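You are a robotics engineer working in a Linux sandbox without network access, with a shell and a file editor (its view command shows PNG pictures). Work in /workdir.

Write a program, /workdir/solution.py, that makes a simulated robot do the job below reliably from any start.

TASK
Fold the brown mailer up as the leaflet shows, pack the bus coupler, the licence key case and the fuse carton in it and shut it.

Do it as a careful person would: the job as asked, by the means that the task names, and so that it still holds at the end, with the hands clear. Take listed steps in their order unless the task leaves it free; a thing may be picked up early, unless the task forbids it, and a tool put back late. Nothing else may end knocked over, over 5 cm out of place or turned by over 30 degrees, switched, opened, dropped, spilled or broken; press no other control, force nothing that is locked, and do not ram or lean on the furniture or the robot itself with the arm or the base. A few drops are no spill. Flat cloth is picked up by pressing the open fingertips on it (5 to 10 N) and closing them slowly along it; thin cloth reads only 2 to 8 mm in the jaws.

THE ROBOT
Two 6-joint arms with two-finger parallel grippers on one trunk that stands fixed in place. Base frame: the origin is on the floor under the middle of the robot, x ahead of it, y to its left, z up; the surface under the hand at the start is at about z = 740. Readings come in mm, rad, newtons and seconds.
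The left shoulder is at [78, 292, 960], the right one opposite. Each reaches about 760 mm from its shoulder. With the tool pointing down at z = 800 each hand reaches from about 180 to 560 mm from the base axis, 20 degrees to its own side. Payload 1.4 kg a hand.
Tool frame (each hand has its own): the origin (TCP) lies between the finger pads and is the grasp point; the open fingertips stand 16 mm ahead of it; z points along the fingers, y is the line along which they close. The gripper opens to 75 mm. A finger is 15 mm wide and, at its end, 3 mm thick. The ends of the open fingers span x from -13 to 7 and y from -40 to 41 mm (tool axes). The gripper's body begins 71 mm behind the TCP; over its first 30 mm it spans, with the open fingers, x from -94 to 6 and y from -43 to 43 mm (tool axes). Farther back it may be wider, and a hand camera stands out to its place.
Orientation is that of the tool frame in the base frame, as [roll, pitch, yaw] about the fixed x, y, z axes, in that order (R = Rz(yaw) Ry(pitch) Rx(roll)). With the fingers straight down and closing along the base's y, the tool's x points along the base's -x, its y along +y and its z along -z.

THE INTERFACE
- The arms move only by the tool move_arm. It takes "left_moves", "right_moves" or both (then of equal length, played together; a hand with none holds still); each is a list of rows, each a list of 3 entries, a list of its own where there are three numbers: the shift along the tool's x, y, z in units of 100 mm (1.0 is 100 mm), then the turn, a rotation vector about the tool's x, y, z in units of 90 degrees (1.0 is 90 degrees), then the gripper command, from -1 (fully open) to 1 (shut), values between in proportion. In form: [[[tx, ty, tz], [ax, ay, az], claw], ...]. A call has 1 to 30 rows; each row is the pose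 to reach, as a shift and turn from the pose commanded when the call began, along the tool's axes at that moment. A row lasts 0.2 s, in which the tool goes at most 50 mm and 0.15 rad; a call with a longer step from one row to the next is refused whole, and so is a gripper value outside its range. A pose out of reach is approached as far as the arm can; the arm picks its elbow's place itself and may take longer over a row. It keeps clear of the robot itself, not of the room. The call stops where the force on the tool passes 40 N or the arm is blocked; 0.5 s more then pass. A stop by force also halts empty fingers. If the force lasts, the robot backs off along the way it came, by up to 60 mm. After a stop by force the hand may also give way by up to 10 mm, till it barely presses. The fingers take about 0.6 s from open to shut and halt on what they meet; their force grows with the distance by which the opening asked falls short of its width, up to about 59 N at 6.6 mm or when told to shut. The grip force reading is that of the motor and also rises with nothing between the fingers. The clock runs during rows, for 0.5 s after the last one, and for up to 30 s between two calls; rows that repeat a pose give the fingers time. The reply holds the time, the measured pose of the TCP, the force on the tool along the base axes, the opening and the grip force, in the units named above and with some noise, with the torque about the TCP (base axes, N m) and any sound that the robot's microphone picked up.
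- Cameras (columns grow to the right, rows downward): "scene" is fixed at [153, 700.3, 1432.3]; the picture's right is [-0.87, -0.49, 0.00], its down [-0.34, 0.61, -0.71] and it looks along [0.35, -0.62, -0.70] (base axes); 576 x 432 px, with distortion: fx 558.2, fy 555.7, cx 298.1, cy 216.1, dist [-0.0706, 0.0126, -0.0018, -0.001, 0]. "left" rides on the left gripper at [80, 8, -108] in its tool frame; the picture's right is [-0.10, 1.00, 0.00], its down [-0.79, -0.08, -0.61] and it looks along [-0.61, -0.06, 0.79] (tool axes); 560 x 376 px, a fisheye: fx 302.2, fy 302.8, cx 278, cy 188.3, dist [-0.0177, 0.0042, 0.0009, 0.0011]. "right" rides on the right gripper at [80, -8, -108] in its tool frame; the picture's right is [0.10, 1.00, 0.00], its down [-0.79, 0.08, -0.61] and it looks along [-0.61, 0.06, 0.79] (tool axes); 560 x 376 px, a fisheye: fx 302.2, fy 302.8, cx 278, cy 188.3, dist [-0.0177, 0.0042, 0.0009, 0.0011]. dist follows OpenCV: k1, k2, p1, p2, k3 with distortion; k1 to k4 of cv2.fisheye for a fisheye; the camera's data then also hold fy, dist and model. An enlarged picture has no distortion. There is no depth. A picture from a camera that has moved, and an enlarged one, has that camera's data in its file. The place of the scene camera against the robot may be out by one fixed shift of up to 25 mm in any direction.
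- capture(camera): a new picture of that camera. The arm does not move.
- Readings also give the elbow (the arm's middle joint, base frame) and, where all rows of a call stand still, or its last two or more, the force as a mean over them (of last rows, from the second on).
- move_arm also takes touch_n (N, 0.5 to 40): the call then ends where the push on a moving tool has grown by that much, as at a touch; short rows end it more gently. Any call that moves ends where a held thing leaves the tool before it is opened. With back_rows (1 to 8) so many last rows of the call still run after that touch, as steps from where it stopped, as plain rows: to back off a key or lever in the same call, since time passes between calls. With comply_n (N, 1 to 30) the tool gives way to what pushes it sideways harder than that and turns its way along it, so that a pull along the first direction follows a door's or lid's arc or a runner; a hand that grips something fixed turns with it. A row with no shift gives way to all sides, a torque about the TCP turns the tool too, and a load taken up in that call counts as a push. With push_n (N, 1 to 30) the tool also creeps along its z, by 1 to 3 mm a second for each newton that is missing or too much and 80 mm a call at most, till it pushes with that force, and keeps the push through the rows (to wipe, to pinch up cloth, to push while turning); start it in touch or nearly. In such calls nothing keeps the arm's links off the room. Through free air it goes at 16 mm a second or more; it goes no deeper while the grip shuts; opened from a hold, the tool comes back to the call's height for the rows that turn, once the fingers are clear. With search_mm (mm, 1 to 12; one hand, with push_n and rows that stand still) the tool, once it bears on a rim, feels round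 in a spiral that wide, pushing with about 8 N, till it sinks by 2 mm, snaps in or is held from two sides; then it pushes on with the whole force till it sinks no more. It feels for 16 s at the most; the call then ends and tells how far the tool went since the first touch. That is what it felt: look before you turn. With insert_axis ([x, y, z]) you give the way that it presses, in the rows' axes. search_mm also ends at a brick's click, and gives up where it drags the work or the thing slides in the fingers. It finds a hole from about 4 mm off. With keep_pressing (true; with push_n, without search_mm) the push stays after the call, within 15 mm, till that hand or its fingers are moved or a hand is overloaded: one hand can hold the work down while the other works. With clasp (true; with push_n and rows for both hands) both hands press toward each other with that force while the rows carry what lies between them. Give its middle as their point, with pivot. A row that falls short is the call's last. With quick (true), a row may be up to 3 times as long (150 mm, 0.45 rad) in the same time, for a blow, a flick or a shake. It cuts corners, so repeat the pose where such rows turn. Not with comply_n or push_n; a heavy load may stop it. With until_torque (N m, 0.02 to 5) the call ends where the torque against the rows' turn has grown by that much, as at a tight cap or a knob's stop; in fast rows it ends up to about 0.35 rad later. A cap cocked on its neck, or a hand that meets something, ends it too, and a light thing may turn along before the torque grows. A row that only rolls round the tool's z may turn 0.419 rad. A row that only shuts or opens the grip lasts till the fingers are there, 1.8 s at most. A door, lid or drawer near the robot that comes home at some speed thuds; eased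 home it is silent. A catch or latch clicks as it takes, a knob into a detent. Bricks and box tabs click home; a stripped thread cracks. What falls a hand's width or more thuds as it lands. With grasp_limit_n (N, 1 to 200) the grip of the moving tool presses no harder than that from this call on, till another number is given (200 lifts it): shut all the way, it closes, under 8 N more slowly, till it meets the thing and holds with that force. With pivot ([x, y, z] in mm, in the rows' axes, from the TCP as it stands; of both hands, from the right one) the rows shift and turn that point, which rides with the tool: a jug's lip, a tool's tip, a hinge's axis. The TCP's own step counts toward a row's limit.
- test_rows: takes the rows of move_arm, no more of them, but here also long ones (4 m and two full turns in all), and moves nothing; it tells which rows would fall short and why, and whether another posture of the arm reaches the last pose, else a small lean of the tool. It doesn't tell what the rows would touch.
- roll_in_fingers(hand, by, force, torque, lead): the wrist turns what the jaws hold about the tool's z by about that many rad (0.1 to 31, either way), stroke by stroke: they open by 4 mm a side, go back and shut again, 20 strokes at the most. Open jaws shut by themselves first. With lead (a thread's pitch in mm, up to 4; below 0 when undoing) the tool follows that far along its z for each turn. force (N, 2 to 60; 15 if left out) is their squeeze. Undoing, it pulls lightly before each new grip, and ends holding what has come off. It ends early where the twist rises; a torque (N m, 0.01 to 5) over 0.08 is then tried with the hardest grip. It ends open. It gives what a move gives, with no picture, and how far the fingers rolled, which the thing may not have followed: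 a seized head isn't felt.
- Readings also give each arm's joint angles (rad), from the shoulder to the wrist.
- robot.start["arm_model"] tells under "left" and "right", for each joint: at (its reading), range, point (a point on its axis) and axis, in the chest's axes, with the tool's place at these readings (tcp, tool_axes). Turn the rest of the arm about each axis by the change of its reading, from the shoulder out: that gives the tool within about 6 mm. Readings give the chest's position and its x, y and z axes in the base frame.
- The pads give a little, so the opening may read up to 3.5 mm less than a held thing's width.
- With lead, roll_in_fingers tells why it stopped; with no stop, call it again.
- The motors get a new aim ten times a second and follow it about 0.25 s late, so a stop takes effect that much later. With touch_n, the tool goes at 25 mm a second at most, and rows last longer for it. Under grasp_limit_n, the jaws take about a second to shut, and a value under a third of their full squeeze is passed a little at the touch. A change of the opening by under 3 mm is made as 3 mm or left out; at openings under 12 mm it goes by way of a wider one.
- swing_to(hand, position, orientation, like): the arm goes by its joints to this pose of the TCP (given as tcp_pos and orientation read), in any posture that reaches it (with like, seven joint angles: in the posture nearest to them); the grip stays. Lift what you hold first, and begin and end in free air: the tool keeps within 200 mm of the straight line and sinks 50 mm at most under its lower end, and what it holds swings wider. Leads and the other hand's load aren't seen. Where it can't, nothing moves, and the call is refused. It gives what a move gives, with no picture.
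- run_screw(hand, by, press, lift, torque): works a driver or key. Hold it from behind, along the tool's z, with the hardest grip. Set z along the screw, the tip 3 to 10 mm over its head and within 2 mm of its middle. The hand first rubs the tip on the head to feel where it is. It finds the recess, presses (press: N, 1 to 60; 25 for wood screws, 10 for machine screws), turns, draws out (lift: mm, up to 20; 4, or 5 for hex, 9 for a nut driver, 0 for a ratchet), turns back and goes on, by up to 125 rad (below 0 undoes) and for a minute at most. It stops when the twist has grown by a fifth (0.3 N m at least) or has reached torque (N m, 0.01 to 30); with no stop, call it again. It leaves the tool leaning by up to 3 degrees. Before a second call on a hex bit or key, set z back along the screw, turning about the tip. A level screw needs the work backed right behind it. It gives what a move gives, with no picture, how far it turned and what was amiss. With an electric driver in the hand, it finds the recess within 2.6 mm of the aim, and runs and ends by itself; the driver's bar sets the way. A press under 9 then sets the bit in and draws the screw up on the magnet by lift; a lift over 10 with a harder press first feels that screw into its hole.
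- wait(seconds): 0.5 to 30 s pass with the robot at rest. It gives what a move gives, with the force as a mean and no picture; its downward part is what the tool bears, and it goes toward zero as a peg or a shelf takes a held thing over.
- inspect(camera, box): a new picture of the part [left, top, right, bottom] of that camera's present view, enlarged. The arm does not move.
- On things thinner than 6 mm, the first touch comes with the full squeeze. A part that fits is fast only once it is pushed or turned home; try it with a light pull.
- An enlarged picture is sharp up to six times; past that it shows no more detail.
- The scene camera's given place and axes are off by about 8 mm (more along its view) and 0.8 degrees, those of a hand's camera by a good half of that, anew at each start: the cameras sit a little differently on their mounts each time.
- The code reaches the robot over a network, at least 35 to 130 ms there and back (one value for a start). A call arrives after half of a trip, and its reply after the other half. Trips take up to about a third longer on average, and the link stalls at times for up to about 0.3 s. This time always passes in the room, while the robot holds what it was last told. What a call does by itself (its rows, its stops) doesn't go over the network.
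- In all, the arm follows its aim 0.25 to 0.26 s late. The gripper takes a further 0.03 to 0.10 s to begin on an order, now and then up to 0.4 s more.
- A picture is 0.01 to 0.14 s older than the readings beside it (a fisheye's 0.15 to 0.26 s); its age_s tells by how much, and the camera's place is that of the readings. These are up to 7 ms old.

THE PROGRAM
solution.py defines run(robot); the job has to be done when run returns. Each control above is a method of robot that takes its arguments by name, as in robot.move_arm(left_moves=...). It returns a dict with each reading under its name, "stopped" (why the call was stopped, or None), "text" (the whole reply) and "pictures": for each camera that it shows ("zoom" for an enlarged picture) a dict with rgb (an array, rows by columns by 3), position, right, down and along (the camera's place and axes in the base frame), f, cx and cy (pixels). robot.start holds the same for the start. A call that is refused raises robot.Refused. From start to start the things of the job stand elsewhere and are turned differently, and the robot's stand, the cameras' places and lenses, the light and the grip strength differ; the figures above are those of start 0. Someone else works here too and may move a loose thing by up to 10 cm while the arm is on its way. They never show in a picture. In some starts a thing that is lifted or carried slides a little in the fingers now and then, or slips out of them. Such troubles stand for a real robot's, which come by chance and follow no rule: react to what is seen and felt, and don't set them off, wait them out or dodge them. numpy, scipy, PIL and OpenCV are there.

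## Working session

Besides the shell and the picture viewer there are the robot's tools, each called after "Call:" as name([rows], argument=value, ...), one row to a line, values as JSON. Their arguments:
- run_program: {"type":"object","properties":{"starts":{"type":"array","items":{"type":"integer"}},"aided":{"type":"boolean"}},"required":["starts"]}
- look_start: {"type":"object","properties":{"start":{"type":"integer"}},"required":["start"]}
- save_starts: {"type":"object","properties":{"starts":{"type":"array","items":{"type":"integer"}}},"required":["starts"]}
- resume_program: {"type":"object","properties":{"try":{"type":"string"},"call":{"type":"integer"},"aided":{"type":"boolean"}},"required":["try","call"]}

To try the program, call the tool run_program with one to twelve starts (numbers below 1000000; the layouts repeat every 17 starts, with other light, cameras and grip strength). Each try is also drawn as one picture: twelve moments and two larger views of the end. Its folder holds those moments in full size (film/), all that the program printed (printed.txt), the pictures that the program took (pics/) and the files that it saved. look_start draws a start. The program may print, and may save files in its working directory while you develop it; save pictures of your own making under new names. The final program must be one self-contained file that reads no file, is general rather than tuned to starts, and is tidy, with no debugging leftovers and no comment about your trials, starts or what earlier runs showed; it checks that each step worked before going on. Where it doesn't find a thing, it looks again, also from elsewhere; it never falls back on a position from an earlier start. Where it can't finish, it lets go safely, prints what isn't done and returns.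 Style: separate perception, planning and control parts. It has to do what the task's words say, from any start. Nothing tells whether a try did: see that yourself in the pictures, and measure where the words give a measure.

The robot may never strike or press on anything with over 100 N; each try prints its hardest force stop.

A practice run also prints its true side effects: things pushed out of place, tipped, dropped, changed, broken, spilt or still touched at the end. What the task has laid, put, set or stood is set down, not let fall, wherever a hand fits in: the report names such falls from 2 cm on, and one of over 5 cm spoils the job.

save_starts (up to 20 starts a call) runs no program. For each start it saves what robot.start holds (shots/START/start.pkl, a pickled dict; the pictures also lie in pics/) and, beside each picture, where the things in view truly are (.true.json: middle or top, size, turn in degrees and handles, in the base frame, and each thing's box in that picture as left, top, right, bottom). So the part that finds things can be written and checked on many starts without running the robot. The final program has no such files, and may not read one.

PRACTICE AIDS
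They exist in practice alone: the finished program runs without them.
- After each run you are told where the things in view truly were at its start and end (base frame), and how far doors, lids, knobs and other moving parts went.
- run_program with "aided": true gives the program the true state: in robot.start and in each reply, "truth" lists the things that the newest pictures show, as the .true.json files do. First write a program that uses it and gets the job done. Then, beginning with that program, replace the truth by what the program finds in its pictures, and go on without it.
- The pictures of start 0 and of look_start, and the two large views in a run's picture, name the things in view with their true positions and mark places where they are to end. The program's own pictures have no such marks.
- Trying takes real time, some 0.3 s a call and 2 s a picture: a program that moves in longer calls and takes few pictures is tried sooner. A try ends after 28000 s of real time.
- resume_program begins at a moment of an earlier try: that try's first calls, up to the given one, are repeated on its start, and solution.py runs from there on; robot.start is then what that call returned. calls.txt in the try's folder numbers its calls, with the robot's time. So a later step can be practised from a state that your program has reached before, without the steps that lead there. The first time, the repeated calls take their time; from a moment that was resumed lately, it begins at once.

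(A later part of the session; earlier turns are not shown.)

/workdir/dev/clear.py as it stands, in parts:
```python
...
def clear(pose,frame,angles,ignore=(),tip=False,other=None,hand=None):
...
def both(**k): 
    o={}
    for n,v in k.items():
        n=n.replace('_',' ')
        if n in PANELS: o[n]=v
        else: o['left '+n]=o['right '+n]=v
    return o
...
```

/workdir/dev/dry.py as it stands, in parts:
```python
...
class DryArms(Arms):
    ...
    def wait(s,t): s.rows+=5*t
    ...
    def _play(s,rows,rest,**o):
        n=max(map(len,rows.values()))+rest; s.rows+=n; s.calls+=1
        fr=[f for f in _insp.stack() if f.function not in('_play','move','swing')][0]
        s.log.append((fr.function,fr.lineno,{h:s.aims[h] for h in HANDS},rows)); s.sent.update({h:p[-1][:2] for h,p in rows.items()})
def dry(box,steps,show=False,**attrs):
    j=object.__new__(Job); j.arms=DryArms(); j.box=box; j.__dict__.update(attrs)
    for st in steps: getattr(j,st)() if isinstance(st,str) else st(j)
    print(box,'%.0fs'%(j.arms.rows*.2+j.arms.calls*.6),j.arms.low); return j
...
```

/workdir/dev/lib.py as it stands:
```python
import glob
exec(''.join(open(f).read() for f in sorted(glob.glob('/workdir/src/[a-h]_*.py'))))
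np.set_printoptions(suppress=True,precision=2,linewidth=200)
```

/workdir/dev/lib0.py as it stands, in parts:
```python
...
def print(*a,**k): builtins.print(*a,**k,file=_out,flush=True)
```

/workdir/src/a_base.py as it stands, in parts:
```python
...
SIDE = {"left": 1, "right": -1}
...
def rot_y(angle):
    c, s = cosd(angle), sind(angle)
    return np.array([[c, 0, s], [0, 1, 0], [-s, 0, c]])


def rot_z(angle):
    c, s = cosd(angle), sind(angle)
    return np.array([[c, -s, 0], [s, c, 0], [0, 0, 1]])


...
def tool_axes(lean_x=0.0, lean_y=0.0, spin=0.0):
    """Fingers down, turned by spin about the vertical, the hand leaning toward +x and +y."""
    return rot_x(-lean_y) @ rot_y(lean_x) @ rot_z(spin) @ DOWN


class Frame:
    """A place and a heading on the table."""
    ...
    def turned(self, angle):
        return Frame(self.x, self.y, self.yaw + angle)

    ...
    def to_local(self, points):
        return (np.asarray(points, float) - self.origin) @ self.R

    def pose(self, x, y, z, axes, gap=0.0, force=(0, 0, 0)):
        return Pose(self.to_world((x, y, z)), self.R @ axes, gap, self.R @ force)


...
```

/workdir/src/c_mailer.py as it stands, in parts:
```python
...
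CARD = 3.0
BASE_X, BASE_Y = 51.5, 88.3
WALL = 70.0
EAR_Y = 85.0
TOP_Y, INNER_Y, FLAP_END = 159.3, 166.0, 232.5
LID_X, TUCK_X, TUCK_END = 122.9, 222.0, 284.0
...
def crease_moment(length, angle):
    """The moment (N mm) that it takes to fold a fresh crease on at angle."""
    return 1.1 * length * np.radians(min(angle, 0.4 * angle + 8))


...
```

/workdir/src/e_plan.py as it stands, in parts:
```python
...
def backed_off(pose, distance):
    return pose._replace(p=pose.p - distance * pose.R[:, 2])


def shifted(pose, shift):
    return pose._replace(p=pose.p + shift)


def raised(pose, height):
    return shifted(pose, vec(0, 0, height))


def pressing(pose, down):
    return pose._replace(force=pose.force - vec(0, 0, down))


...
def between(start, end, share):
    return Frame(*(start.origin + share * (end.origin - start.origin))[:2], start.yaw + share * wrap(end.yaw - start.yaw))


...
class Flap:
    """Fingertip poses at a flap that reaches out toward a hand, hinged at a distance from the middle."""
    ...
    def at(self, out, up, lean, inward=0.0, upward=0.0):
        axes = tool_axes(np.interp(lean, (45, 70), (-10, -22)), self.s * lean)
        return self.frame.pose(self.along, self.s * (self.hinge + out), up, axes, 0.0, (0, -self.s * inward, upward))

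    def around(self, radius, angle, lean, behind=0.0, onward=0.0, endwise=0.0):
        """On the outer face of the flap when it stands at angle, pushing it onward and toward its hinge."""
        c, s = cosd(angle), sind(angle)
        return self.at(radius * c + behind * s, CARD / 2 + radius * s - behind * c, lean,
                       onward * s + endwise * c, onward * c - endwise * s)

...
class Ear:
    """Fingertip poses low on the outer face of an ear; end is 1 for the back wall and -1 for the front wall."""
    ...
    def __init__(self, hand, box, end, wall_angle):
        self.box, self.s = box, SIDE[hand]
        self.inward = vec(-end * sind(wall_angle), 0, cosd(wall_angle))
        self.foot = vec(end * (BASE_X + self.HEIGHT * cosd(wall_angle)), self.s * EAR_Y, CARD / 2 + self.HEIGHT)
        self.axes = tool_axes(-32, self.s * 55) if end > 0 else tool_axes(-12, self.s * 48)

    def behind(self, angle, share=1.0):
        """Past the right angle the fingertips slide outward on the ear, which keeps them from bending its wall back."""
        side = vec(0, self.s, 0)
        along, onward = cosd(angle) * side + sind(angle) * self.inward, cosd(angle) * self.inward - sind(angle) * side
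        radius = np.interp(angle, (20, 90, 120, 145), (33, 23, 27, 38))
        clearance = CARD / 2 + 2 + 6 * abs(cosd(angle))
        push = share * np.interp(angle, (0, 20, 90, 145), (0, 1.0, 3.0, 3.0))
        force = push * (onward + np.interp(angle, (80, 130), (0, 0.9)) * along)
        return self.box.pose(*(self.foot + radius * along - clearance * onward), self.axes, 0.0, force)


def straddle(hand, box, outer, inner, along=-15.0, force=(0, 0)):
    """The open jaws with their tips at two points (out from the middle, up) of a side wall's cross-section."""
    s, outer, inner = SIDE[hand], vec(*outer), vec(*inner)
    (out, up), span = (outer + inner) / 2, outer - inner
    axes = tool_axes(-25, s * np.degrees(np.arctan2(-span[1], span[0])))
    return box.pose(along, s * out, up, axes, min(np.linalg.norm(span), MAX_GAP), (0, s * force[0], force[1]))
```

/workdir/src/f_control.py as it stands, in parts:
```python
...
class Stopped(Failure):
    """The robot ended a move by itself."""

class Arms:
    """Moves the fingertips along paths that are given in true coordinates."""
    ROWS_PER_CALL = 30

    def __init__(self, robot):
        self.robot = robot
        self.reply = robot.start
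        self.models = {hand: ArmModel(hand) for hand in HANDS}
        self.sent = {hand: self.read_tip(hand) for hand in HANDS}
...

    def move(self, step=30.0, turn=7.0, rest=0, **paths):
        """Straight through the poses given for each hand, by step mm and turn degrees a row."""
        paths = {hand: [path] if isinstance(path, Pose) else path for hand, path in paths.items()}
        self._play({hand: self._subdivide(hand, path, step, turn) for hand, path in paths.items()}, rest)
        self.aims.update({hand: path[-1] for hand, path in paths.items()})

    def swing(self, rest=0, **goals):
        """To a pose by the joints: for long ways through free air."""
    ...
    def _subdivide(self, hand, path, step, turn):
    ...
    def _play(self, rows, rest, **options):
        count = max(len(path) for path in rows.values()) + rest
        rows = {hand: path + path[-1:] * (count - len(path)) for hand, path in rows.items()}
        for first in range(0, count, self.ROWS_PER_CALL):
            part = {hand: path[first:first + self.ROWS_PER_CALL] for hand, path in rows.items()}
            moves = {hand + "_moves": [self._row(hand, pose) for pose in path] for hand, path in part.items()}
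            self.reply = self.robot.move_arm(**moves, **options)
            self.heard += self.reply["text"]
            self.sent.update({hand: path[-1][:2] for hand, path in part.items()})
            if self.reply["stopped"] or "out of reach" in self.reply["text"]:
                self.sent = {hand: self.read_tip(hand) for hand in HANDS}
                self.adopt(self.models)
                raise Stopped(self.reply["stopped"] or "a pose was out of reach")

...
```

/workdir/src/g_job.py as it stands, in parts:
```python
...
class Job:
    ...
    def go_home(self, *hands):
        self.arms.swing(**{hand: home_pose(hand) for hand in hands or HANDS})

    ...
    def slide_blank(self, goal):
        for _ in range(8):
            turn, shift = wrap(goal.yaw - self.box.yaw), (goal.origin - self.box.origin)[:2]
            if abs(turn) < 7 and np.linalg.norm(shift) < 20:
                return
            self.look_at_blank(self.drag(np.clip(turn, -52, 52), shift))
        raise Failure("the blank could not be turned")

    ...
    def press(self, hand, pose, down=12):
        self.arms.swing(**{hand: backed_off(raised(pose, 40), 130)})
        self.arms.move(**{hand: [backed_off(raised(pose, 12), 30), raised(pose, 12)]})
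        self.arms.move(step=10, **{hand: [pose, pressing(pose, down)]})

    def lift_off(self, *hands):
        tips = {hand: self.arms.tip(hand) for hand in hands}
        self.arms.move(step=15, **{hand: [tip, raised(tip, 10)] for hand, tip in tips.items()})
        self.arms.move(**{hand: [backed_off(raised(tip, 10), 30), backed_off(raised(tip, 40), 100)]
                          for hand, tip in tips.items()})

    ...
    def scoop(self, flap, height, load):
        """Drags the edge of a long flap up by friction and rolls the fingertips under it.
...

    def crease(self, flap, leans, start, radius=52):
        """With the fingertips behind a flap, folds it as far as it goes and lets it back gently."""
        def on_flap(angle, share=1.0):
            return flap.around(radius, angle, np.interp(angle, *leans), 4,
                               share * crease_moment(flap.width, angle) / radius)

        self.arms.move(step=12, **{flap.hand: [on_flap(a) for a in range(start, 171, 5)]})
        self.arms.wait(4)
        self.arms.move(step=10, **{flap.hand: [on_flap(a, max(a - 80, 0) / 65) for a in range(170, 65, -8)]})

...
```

```bash
cd /workdir; python3 - <<'EOF'
p='/workdir/src/f_control.py'; s=open(p).read()
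s=s.replace('''class Arms:''','''class Slipped(Stopped):
    """The jaws closed in on what they held."""


class Arms:''')
s=s.replace('''    def move(self, step=30.0, turn=7.0, rest=0, **paths):
        """Straight through the poses given for each hand, by step mm and turn degrees a row."""
        paths = {hand: [path] if isinstance(path, Pose) else path for hand, path in paths.items()}
        self._play({hand: self._subdivide(hand, path, step, turn) for hand, path in paths.items()}, rest)
''','''    def move(self, step=30.0, turn=7.0, rest=0, squeeze=None, **paths):
        """Straight through the poses given for each hand, by step mm and turn degrees a row."""
        paths = {hand: [path] if isinstance(path, Pose) else path for hand, path in paths.items()}
        options = {"grasp_limit_n": squeeze} if squeeze else {}
        self._play({hand: self._subdivide(hand, path, step, turn) for hand, path in paths.items()}, rest, **options)
''')
s=s.replace('''                raise Stopped(self.reply["stopped"] or "a pose was out of reach")''','''                reason = self.reply["stopped"] or "a pose was out of reach"
                raise (Slipped if "left the tool" in reason else Stopped)(reason)''')
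open(p,'w').write(s)

p='/workdir/src/e_plan.py'; s=open(p).read()
s=s.replace("radius = np.interp(angle, (20, 90, 120, 145), (33, 23, 27, 38))","radius = np.interp(angle, (0, 30, 90, 120, 145), (41, 35, 23, 27, 37))")
s=s.replace("(0, 1.0, 3.0, 3.0))","(0, 1.0, 2.6, 1.9))").replace("tool_axes(-12, self.s * 48)","tool_axes(-10, self.s * 48)")
s+='''

def front_grip(hand, box, out, along, up, gap, down=0.0):
    """The jaws across the front wall, out from its upright place and along it toward the hand's side."""
    s = SIDE[hand]
    return box.pose(-BASE_X - out, s * along, up, rot_y(-2) @ rot_z(-s * 90) @ tool_axes(-28), gap, (0, 0, -down))
'''
open(p,'w').write(s)

p='/workdir/src/g_job.py'; s=open(p).read()
a=s.index('    def crease(')
s=s[:a]+'''    def crease(self, flap, leans, start, top=170, radius=52):
        """With the fingertips behind a flap, folds it over, waits for it to set and lets it back gently."""
        def on_flap(angle, share=1.0):
            return flap.around(radius, angle, np.interp(angle, *leans), 4,
                               share * crease_moment(flap.width, angle) / radius)

        self.arms.move(step=12, **{flap.hand: [on_flap(a) for a in range(start, top + 1, 5)]})
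        self.arms.wait(4)
        self.arms.move(step=10, **{flap.hand: [on_flap(a, np.interp(a, (0.47 * top, 0.85 * top), (0, 1)))
                                               for a in np.linspace(top, 0.38 * top, top // 12)]})

    # ---- the leaflet's steps ---------------------------------------------------------

    def turn_sideways(self):
        self.slide_blank(Frame(np.clip(self.box.x, 360, 440), 0, 90))

    def raise_back(self, flat):
        arms, work = self.arms, self.box.turned(-90)
        chain = Flap("left", work, BASE_X, TUCK_END - BASE_X, 2 * EAR_Y)
        way_out = [chain.at(70, 45, 60), chain.at(200, 110, 30)]
        self.press("right", work.pose(0, -28, CARD, tool_axes(0, -50)), 16)
        if flat:
            self.scoop(chain, 60, 0.3)
            arms.move(step=10, left=[chain.around(radius, a, 70, 4, crease_moment(chain.width, a) / radius)
                                     for radius, a in ((170, 26), (135, 40), (90, 48))])
        else:
            arms.swing(left=way_out[1])
            arms.move(left=[way_out[0], chain.around(52, 45, 70, 4)])
        self.crease(chain, ((55, 100), (70, 45)), 55)
        arms.move(left=way_out)
        self.go_home("left")
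        self.lift_off("right")
        self.go_home("right")

    def raise_front(self, flat):
        """A flat front wall is too short to be dragged up: tipping the blank back by its lid lets the fingertips under it."""
        arms, work = self.arms, self.box.turned(-90)
        wall = Flap("right", work, BASE_X, WALL, 2 * EAR_Y, along=-20)
        way_in = [work.pose(-120, 250, 200, tool_axes(-10)), work.pose(-120, 0, 200, tool_axes(-10))]
        hold = work.pose(-25, 14, CARD, tool_axes(-10))
        arms.swing(right=wall.at(WALL + 60, 80, 50))
        arms.move(left=way_in, right=wall.at(WALL + 18, 8, 62))
        if flat:
            before_lid = work.pose(-20, 10, 185, tool_axes(-25))
            arms.move(left=before_lid)
            arms.move(step=14, left=work.pose(-20, 150, 185, tool_axes(-25)))
            arms.move(step=15, right=wall.at(WALL - 24, 7, 62))
            arms.move(step=14, left=before_lid)
        arms.move(left=[work.pose(-45, 10, 100, tool_axes(-10)), raised(hold, 15)])
        arms.move(step=10, left=[hold, pressing(hold, 25)])
        arms.move(step=10, right=wall.around(52, 12, 62, 4))
        if flat:
            self.crease(wall, ((0, 90), (62, 55)), 20, 50, 54)
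            arms.move(right=[wall.at(WALL + 20, 14, 60), wall.at(WALL + 60, 80, 50)])
        else:
            self.crease(wall, ((55, 90, 140), (62, 45, 55)), 20, 145, 54)
            arms.move(right=[wall.at(70, 60, 40), wall.at(130, 130, 20)])
        self.go_home("right")
        arms.move(step=15, left=[arms.tip("left"), raised(hold, 12)])
        arms.move(left=work.pose(-20, 0, 100, tool_axes(-10)))
        if flat:
            arms.move(left=way_in[::-1])
            self.go_home("left")

    def grip_front(self, hand, along):
        box = self.box
        self.arms.move(**{hand: [front_grip(hand, box, 14, along, 110, 60), front_grip(hand, box, 14, along, 46, 60)]})
        self.arms.move(step=4, rest=2, squeeze=200, **{hand: front_grip(hand, box, 2, along, 46, 0)})

    def hold_front(self, hand, along):
        self.arms.swing(**{hand: front_grip(hand, self.box, 20, along + 100, 160, 60)})
        self.grip_front(hand, along)
        self.arms.move(step=10, **{hand: front_grip(hand, self.box, 2, along, 46, 0, 15)})

    def leave_front(self, hand):
        tip = self.arms.tip(hand)
        along, box = SIDE[hand] * self.box.to_local(tip.p)[1], self.box
        self.arms.move(step=10, **{hand: tip._replace(gap=0.0)})
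        self.arms.move(step=3, rest=2, **{hand: shifted(tip, -8 * box.R[:, 0])._replace(gap=45.0)})
        self.arms.move(**{hand: [front_grip(hand, box, 10, along, 115, 45), front_grip(hand, box, 20, along + 100, 160, 45)]})
        self.go_home(hand)

    def turn_ahead(self, goal):
        """The left hand takes the standing front wall, slides the mailer to a frame and holds it down there."""
        self.grip_front("left", 0)
        way = [between(self.box, goal, t) for t in np.linspace(0, 1, 13)]
        self.arms.move(turn=4, left=[front_grip("left", frame, 2, 0, 46, 0, 2) for frame in way])
        self.arms.move(step=10, left=front_grip("left", goal, 2, 0, 46, 0, 15))
        self.box = goal

    def fold_ear(self, hand, end, wall_angle):
        arms, ear = self.arms, Ear(hand, self.box, end, wall_angle)
        start = shifted(ear.behind(0), (24 if end > 0 else -16) * self.box.R[:, 0])
        outside = shifted(start, 50 * SIDE[hand] * self.box.R[:, 1])
        arms.swing(**{hand: raised(outside, 70)})
        arms.move(**{hand: [outside, start]})
        arms.move(step=10, **{hand: [ear.behind(a) for a in range(0, 141, 10)]})
        arms.wait(3)
        arms.move(step=10, **{hand: [ear.behind(a, np.interp(a, (80, 140), (0, 1))) for a in range(130, 59, -10)]})
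        arms.move(**{hand: backed_off(ear.behind(60, 0), 70)})

    def raise_side(self, hand):
        flap = Flap(hand, self.box, BASE_Y, FLAP_END - BASE_Y, 2 * BASE_X, along=-25)
        self.scoop(flap, 48, 0.4)
        self.arms.move(step=10, **{hand: [flap.around(radius, a, 66, 4, 0.9) for radius, a in
                                          ((125, 30), (115, 45), (112, 60), (112, 75), (112, 90))]})

    def roll_side(self, hand):
        path = [((93, 45), (60, 110), (-2, -1)), ((92, 47), (42, 96), (-2, -1.5)), ((92, 48), (34, 76), (-1, -2)),
                ((91, 45), (38, 56), (0, -2)), ((91, 36), (50, 36), (0, -2)), ((91, 30), (67, 30), (0, -3))]
        self.arms.move(step=8, turn=5, **{hand: [straddle(hand, self.box, *points, force=force) for *points, force in path]})

    def insist(self, hand, pose, **options):
        """A move in which the jaws are meant to close in on what they hold."""
        for _ in range(3):
            try:
                return self.arms.move(**options, **{hand: pose})
            except Slipped:
                pass

    def lock_side(self, hand):
        """The jaws pinch the double wall and drag its inner half down until the tab clicks."""
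        def pinch(up, down, gap=0.0):
            return straddle(hand, self.box, (86, up), (84, up), force=(0, -down))._replace(gap=gap)

        self.arms.heard = ""
        for squeeze, down in ((10, 12), (16, 20)):
            self.insist(hand, pinch(30, 1), squeeze=squeeze, rest=5)
            self.insist(hand, pinch(14, down), step=5, rest=2)
            if "click" in self.arms.heard:
                break
            self.arms.move(step=10, **{hand: [self.arms.tip(hand)._replace(gap=18.0), pinch(30, 1, 18.0)]})
        tip = self.arms.tip(hand)
        self.arms.move(step=10, **{hand: tip._replace(gap=0.0)})
        self.arms.move(rest=2, **{hand: tip._replace(gap=32.0)})
        self.arms.move(**{hand: raised(pinch(110, 0, 32.0), 0)})
        return "click" in self.arms.heard
'''
open(p,'w').write(s)
EOF
cat > dev/t1.py <<'EOF'
exec(open('/workdir/dev/dry.py').read())
b=Frame(402,0,0); w=Frame(402,20,90)
hold=w.turned(-90).pose(0,-28,3,tool_axes(0,-50))
for F in (15,20,25): print(F,clear(hold,w,both(front=F,back=70),ignore=('base',)))
for end in (1,-1):
  e=Ear('left',b,end,84)
  for a in (-7,0):
    A=both(front=88,back=82,front_ear=a,back_ear=a); st=shifted(e.behind(0),(24 if end>0 else -16)*b.R[:,0])
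    print(end,a,clear(st,b,A,tip=True,hand='left'))
  for a in (0,30,60,90,120,140):
    A=both(front=88,back=82,front_ear=a*(end<0),back_ear=a if end>0 else 80); print(end,a,clear(e.behind(a,0),b,A,ignore=('left back ear' if end>0 else 'left front ear',),tip=True,other=front_grip('right',b,2,50,46,0),hand='left'))
A=both(front=88,back=80,front_ear=82,back_ear=80)
for al in (40,50,56):
  g=front_grip('right',b,2,al,46,3); print(al,clear(g,b,A,ignore=('front',),hand='right'))
  print([clear(straddle('left',b,o,i),b,A,other=g).split('|')[1] for o,i in [((92, 47), (42, 96)), ((92, 48), (34, 76)),((91, 45), (38, 56)),((91, 36), (50, 36))]])
  A2={**A,'left outer':92,'left top':80,'left inner':15}; print(clear(g,b,A2,ignore=('front','front ear')))
EOF
python3 dev/t1.py
```

```text
15    6 body-front table 8
20    4 body-front table 8
25    1 body-front table 8
1 -7    8 finger27-left back ear table 14 | reach 0.81 camx 355
1 0   11 finger30-left back ear table 14 | reach 0.81 camx 355
1 0    8 tip-left outer table 14 | hands 174 cam-finger66 | reach 0.74 camx 331
1 30    9 tip-left outer table 16 | hands 168 body-finger66 | reach 0.67 camx 311
1 60   10 tip-left outer table 18 | hands 152 body-finger66 | reach 0.60 camx 300
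1 90   10 tip-base table 18 | hands 137 body-finger66 | reach 0.58 camx 298
1 120   11 tip-base table 18 | hands 126 body-finger66 | reach 0.56 camx 295
1 140    9 finger66-left wing table 18 | hands 114 body-finger66 | reach 0.54 camx 293
-1 -7    6 finger15-left front ear table 18 | reach 0.60 camx 223
-1 0   10 finger18-left front ear table 18 | reach 0.60 camx 223
-1 0   10 tip-left outer table 18 | hands 169 body-finger72 | reach 0.67 camx 239
-1 30   10 tip-left outer table 20 | hands 162 body-finger72 | reach 0.75 camx 259
-1 60   12 tip-left outer table 21 | hands 148 body-finger72 | reach 0.77 camx 271
-1 90   12 tip-left outer table 21 | hands 133 body-finger66 | reach 0.79 camx 272
-1 120   11 finger72-left wing table 22 | hands 122 body-finger66 | reach 0.81 camx 275
-1 140    4 finger48-left back ear table 22 | hands 109 body-finger66 | reach 0.82 camx 277
40   22 finger42-right front ear table 54 | reach 1.00 camx 346
[' hands 54 finger36-finger66', ' hands 33 finger72-finger72', ' hands 25 finger84-finger72', ' hands 19 body-finger72']
  42 finger21-left inner table 54
50   13 finger36-right front ear table 54 | reach 0.98 camx 346
[' hands 63 finger36-finger66', ' hands 43 finger72-finger72', ' hands 35 finger84-finger72', ' hands 28 body-finger72']
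  51 finger12-base table 54
56    8 finger36-right front ear table 54 | reach 0.96 camx 346
[' hands 69 finger18-finger66', ' hands 48 finger72-finger72', ' hands 41 finger84-finger72', ' hands 34 body-finger72']
  51 finger12-base table 54
```

```bash
cd /workdir; ls src dev; wc -l src/*.py
```

```text
dev:
blank.py
box0.py
build.py
cal1.py
cal2.py
cal3.py
clear.py
col1.py
dry.py
drys.py
e1.py
e10.py
e11.py
e12.py
e2.py
e3.py
e4.py
e5.py
e6.py
e7.py
e8.py
e9.py
hook.py
kin.py
kin_test.py
lib.py
lib0.py
maps.py
mk.sh
mont.py
ortho.py
res.py
resume.py
s1.py
s2.py
s3.py
sag.py
sag2.py
t1.py
t_cal.py
t_k.py
t_reach.py
vis0.py

src:
a_base.py
b_arm.py
c_mailer.py
d_vision.py
e_plan.py
f_control.py
g_job.py
  102 src/a_base.py
   95 src/b_arm.py
  114 src/c_mailer.py
  181 src/d_vision.py
  142 src/e_plan.py
  121 src/f_control.py
  280 src/g_job.py
 1035 total
```

```bash
cd /workdir; cat src/a_base.py src/b_arm.py src/c_mailer.py
```

```text
"""Folds a roll-end mailer from its flat blank, packs three things in it and shuts it.

Parts: geometry, models of arm and mailer, perception, planning, control, and the job.
Lengths are in mm and angles in degrees, except for joint angles.
"""
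from collections import namedtuple

import cv2
import numpy as np
from scipy.ndimage import gaussian_filter, map_coordinates
from scipy.spatial.transform import Rotation

HANDS = ("left", "right")
SIDE = {"left": 1, "right": -1}
OTHER = {"left": "right", "right": "left"}
TABLE_Z = 740.0


class Failure(Exception):
    """A step of the job could not be done."""


# ======================================================================================
# Geometry
# ======================================================================================

def vec(*values):
    return np.array(values, float)


def sind(angle):
    return np.sin(np.radians(angle))


def cosd(angle):
    return np.cos(np.radians(angle))


def rot_x(angle):
    c, s = cosd(angle), sind(angle)
    return np.array([[1, 0, 0], [0, c, -s], [0, s, c]])


def rot_y(angle):
    c, s = cosd(angle), sind(angle)
    return np.array([[c, 0, s], [0, 1, 0], [-s, 0, c]])


def rot_z(angle):
    c, s = cosd(angle), sind(angle)
    return np.array([[c, -s, 0], [s, c, 0], [0, 0, 1]])


def from_rotvec(w):
    return cv2.Rodrigues(np.asarray(w, float))[0]


def to_rotvec(R):
    return Rotation.from_matrix(R).as_rotvec()


def wrap(angle, period=360.0):
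    return (angle + period / 2) % period - period / 2


DOWN = np.diag([-1.0, 1.0, -1.0])

# The point between the fingertips, the tool's axes, the opening, and the force (N) to exert there.
Pose = namedtuple("Pose", "p R gap force", defaults=(0.0, np.zeros(3)))


def tool_axes(lean_x=0.0, lean_y=0.0, spin=0.0):
    """Fingers down, turned by spin about the vertical, the hand leaning toward +x and +y."""
    return rot_x(-lean_y) @ rot_y(lean_x) @ rot_z(spin) @ DOWN


class Frame:
    """A place and a heading on the table."""

    def __init__(self, x, y, yaw):
        self.x, self.y, self.yaw = float(x), float(y), float(wrap(yaw))
        self.origin = vec(x, y, TABLE_Z)
        self.R = rot_z(yaw)

    def __repr__(self):
        return f"({self.x:.1f}, {self.y:.1f}, {self.yaw:.1f} deg)"

    def turned(self, angle):
        return Frame(self.x, self.y, self.yaw + angle)

    def to_world(self, points):
        return self.origin + np.asarray(points, float) @ self.R.T

    def to_local(self, points):
        return (np.asarray(points, float) - self.origin) @ self.R

    def pose(self, x, y, z, axes, gap=0.0, force=(0, 0, 0)):
        return Pose(self.to_world((x, y, z)), self.R @ axes, gap, self.R @ force)


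WORLD = Frame(0, 0, 0)


# ======================================================================================
# Model of an arm
# ======================================================================================

JOINT_MIN = vec(-2.583, -1.536, 0.035, -1.536, 0.035, -2.059)
JOINT_MAX = vec(3.019, 2.059, 3.054, 1.536, 3.107, 2.059)
JOINT_STIFFNESS = 1000 * vec(80, 80, 80, 10, 10, 10)
UPPER_ARM = 264.0
FOREARM = vec(245, 0, 60)
WRIST_LINK = 74.0
TCP_TO_TIP = 16.0
WRIST_TO_TIP = vec(44, 0, 166.3 + TCP_TO_TIP)
MAX_GAP = 75.0


def shoulder(hand):
    return vec(60, 300 * SIDE[hand], 960)


def forward(hand, q):
    """Fingertip point and tool axes at the joint angles q."""
    s, a = SIDE[hand], np.degrees(q)
    R = rot_z(-s * a[0])
    p = shoulder(hand) + R @ vec(20, 0, 0)
    R = R @ rot_y(a[1])
    p = p + R @ vec(0, 0, UPPER_ARM)
    R = R @ rot_y(a[2] - 90)
    p = p + R @ FOREARM
    R = R @ rot_y(a[3] - 90)
    p = p - R[:, 2] * WRIST_LINK
    R = R @ rot_x(s * (a[4] - 90)) @ rot_z(s * a[5]) @ DOWN
    return p + R @ WRIST_TO_TIP, R


def inverse(hand, p, R):
    """Joint angles for a fingertip pose, and the margin to the limits (negative: out of reach)."""
    s = SIDE[hand]
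    wrist = p - R @ WRIST_TO_TIP - shoulder(hand)
    yaw = np.arctan2(wrist[1], wrist[0])
    M = rot_z(-np.degrees(yaw)) @ R @ DOWN
    pitch = np.arctan2(M[0, 2], M[2, 2])
    roll = -np.arcsin(np.clip(M[1, 2], -1, 1))
    spin = np.arctan2(M[1, 0], M[1, 1])
    out = np.hypot(wrist[0], wrist[1]) - 20 + WRIST_LINK * np.sin(pitch)
    up = wrist[2] + WRIST_LINK * np.cos(pitch)
    reach, lower = np.hypot(out, up), np.linalg.norm(FOREARM)
    bend = np.arccos(np.clip((reach**2 - UPPER_ARM**2 - lower**2) / (2 * UPPER_ARM * lower), -1, 1))
    q2 = np.arctan2(out, up) - np.arctan2(lower * np.sin(bend), UPPER_ARM + lower * np.cos(bend))
    q3 = bend + np.arctan2(FOREARM[2], FOREARM[0])
    q = vec(-s * yaw, q2, q3, pitch - q2 - q3 + np.pi, np.pi / 2 + s * roll, s * spin)
    return q, min(np.min(q - JOINT_MIN), np.min(JOINT_MAX - q), (UPPER_ARM + lower - reach) / 100)


def give(hand, q):
    """How far each joint yields (rad) per newton at the fingertips."""
    tip = forward(hand, q)[0]
    levers = np.array([(forward(hand, q + 1e-4 * unit)[0] - tip) / 1e-4 for unit in np.eye(6)])
    return levers / JOINT_STIFFNESS[:, None]


class ArmModel:
    """How an arm and its camera truly lie against their readings.

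    The errors are six joint offsets, a shift of the shoulder, and a shift and a turn of the camera.
    """
    SPREAD = vec(0.5, 0.3, 0.6, 2.5, 2.5, 3.0, 7, 3, 2, 4, 4, 5, 0.35, 0.35, 0.35)
    USUAL = vec(0, 0, 0.5, 0, 0, 0, 0, 0, 0, 0, 0, 0, 0, 0, 0)

    def __init__(self, hand, errors=None):
        self.hand = hand
        self.errors = self.USUAL.copy() if errors is None else errors

    def true_tip(self, p, R):
        q, _ = inverse(self.hand, p, R)
        p, R = forward(self.hand, q + np.radians(self.errors[:6]))
        return p + self.errors[6:9], R

    def joints_for(self, pose):
        """The joint angles to command for a true pose and its force, and their margin."""
        q, margin = inverse(self.hand, pose.p - self.errors[6:9], pose.R)
        if pose.force.any():
            q = q + give(self.hand, q) @ pose.force
        q = q - np.radians(self.errors[:6])
        return q, min(margin, inverse(self.hand, *forward(self.hand, q))[1], *(q - JOINT_MIN), *(JOINT_MAX - q))

    def reaches(self, pose, margin=0.06):
        return self.joints_for(pose)[1] > margin

    def true_camera(self, tip, camera):
        """True place and axes of the camera, from those read and the fingertip pose read."""
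        p, R = self.true_tip(*tip)
        place = tip[1].T @ (camera[0] - tip[0]) + self.errors[9:12]
        return p + R @ place, R @ from_rotvec(np.radians(self.errors[12:])) @ tip[1].T @ camera[1]


# ======================================================================================
# Model of the mailer
# ======================================================================================
# Its frame lies under the middle of the base: x toward the lid, y along the front wall, z up.

CARD = 3.0
BASE_X, BASE_Y = 51.5, 88.3
WALL = 70.0
EAR_Y = 85.0
TOP_Y, INNER_Y, FLAP_END = 159.3, 166.0, 232.5
LID_X, TUCK_X, TUCK_END = 122.9, 222.0, 284.0
WING_Y = 77.0

Panel = namedtuple("Panel", "parent hinge axis outline")


def mirrored(half):
    """An outline that is symmetric in y, from its half at positive y."""
    return [*half, *[(x, -y) for x, y in half[::-1] if y != 0]]


def make_panels():
    notch = [(-111, 0), (-114, 7.5), (-121.5, 10.5)]
    panels = {
        "base": Panel(None, None, None, mirrored([(-BASE_X, BASE_Y), (BASE_X, BASE_Y)])),
        "front": Panel("base", (-BASE_X, 0), (0, 1), mirrored([*notch, (-121.5, EAR_Y), (-BASE_X, EAR_Y)])),
        "back": Panel("base", (BASE_X, 0), (0, -1), mirrored([(BASE_X, EAR_Y), (LID_X, EAR_Y)])),
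        "lid": Panel("back", (LID_X, 0), (0, -1), mirrored([(LID_X, WING_Y), (TUCK_X, WING_Y)])),
        "tuck": Panel("lid", (TUCK_X, 0), (0, -1),
                      mirrored([(TUCK_X, 72), (262, 72), (273, 69), (281, 61), (TUCK_END, 50)])),
    }
    ear = [(53.8, EAR_Y), (53.8, 127.5), (57.5, 131), (104, 131), (118.5, 106.5), (119.5, EAR_Y)]
    wing = [(123.5, WING_Y), (125.5, 89), (131, 103), (141, 117), (153, 128), (165, 137.5), (192, 137.5),
            (213, WING_Y)]
    flaps = {
        "front ear": ("front", EAR_Y, [(-x, y) for x, y in ear]),
        "back ear": ("back", EAR_Y, ear),
        "wing": ("lid", WING_Y, wing),
        "outer": ("base", BASE_Y, [(-52.5, BASE_Y), (-52.5, TOP_Y), (52.5, TOP_Y), (52.5, BASE_Y)]),
        "top": ("{} outer", TOP_Y, [(-48.5, TOP_Y), (-48.3, INNER_Y), (48.3, INNER_Y), (48.5, TOP_Y)]),
        "inner": ("{} top", INNER_Y, [(-48.3, INNER_Y), (-45.5, FLAP_END), (-10, FLAP_END), (-8, 235.5),
                                      (8, 235.5), (10, FLAP_END), (45.5, FLAP_END), (48.3, INNER_Y)]),
    }
    for hand, s in SIDE.items():
        for name, (parent, hinge, outline) in flaps.items():
            panels[f"{hand} {name}"] = Panel(parent.format(hand), (0, s * hinge), (s, 0),
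                                             [(x, s * y) for x, y in outline])
    return panels


PANELS = make_panels()


def fold(angles):
    """For each panel, the turn and shift that take it from the flat blank to these crease angles."""
    places = {}
    for name, panel in PANELS.items():
        if panel.parent is None:
            places[name] = np.eye(3), np.zeros(3)
            continue
        R, t = places[panel.parent]
        turn = from_rotvec(np.radians(angles.get(name, 0.0)) * vec(*panel.axis, 0))
        hinge = vec(*panel.hinge, CARD / 2)
        places[name] = R @ turn, t + R @ (hinge - turn @ hinge)
    return places


def crease_moment(length, angle):
    """The moment (N mm) that it takes to fold a fresh crease on at angle."""
    return 1.1 * length * np.radians(min(angle, 0.4 * angle + 8))


def rim_points(outline, spacing):
    """Points along an outline, clear of its corners, with the outward normal at each."""
    corners = np.array(outline, float)
    ahead = np.roll(corners, -1, axis=0)
    sense = np.sign(np.sum(corners[:, 0] * ahead[:, 1] - corners[:, 1] * ahead[:, 0]))
    points, normals = [], []
    for a, b in zip(corners, ahead):
        length = np.linalg.norm(b - a)
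        if length > 9:
            count = max(1, int((length - 6) / spacing))
            along = (b - a) / length
            points += [a + along * (3 + (length - 6) * (i + 0.5) / count) for i in range(count)]
            normals += [sense * vec(along[1], -along[0])] * count
    return np.array(points), np.array(normals)


def inside(outline, points):
    """Which of the points lie inside an outline."""
    corners = np.array(outline, float)
    result = np.zeros(len(points), bool)
    for a, b in zip(corners, np.roll(corners, -1, axis=0)):
        if a[1] != b[1]:
            crossing = a[0] + (points[:, 1] - a[1]) * (b[0] - a[0]) / (b[1] - a[1])
            result ^= ((a[1] > points[:, 1]) != (b[1] > points[:, 1])) & (points[:, 0] < crossing)
    return result


def on_blank(points):
    return np.any([inside(panel.outline, points) for panel in PANELS.values()], axis=0)


def blank_rim():
    """Points on the upper rim of the flat blank, with outward normals."""
    points, normals = map(np.vstack, zip(*[rim_points(panel.outline, 4) for panel in PANELS.values()]))
    free = ~on_blank(points + 2 * normals) & ~on_blank(points + 6 * normals)
    return (np.column_stack([points[free], np.full(free.sum(), CARD)]),
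            np.column_stack([normals[free], np.zeros(free.sum())]))


BLANK_RIM = blank_rim()
```

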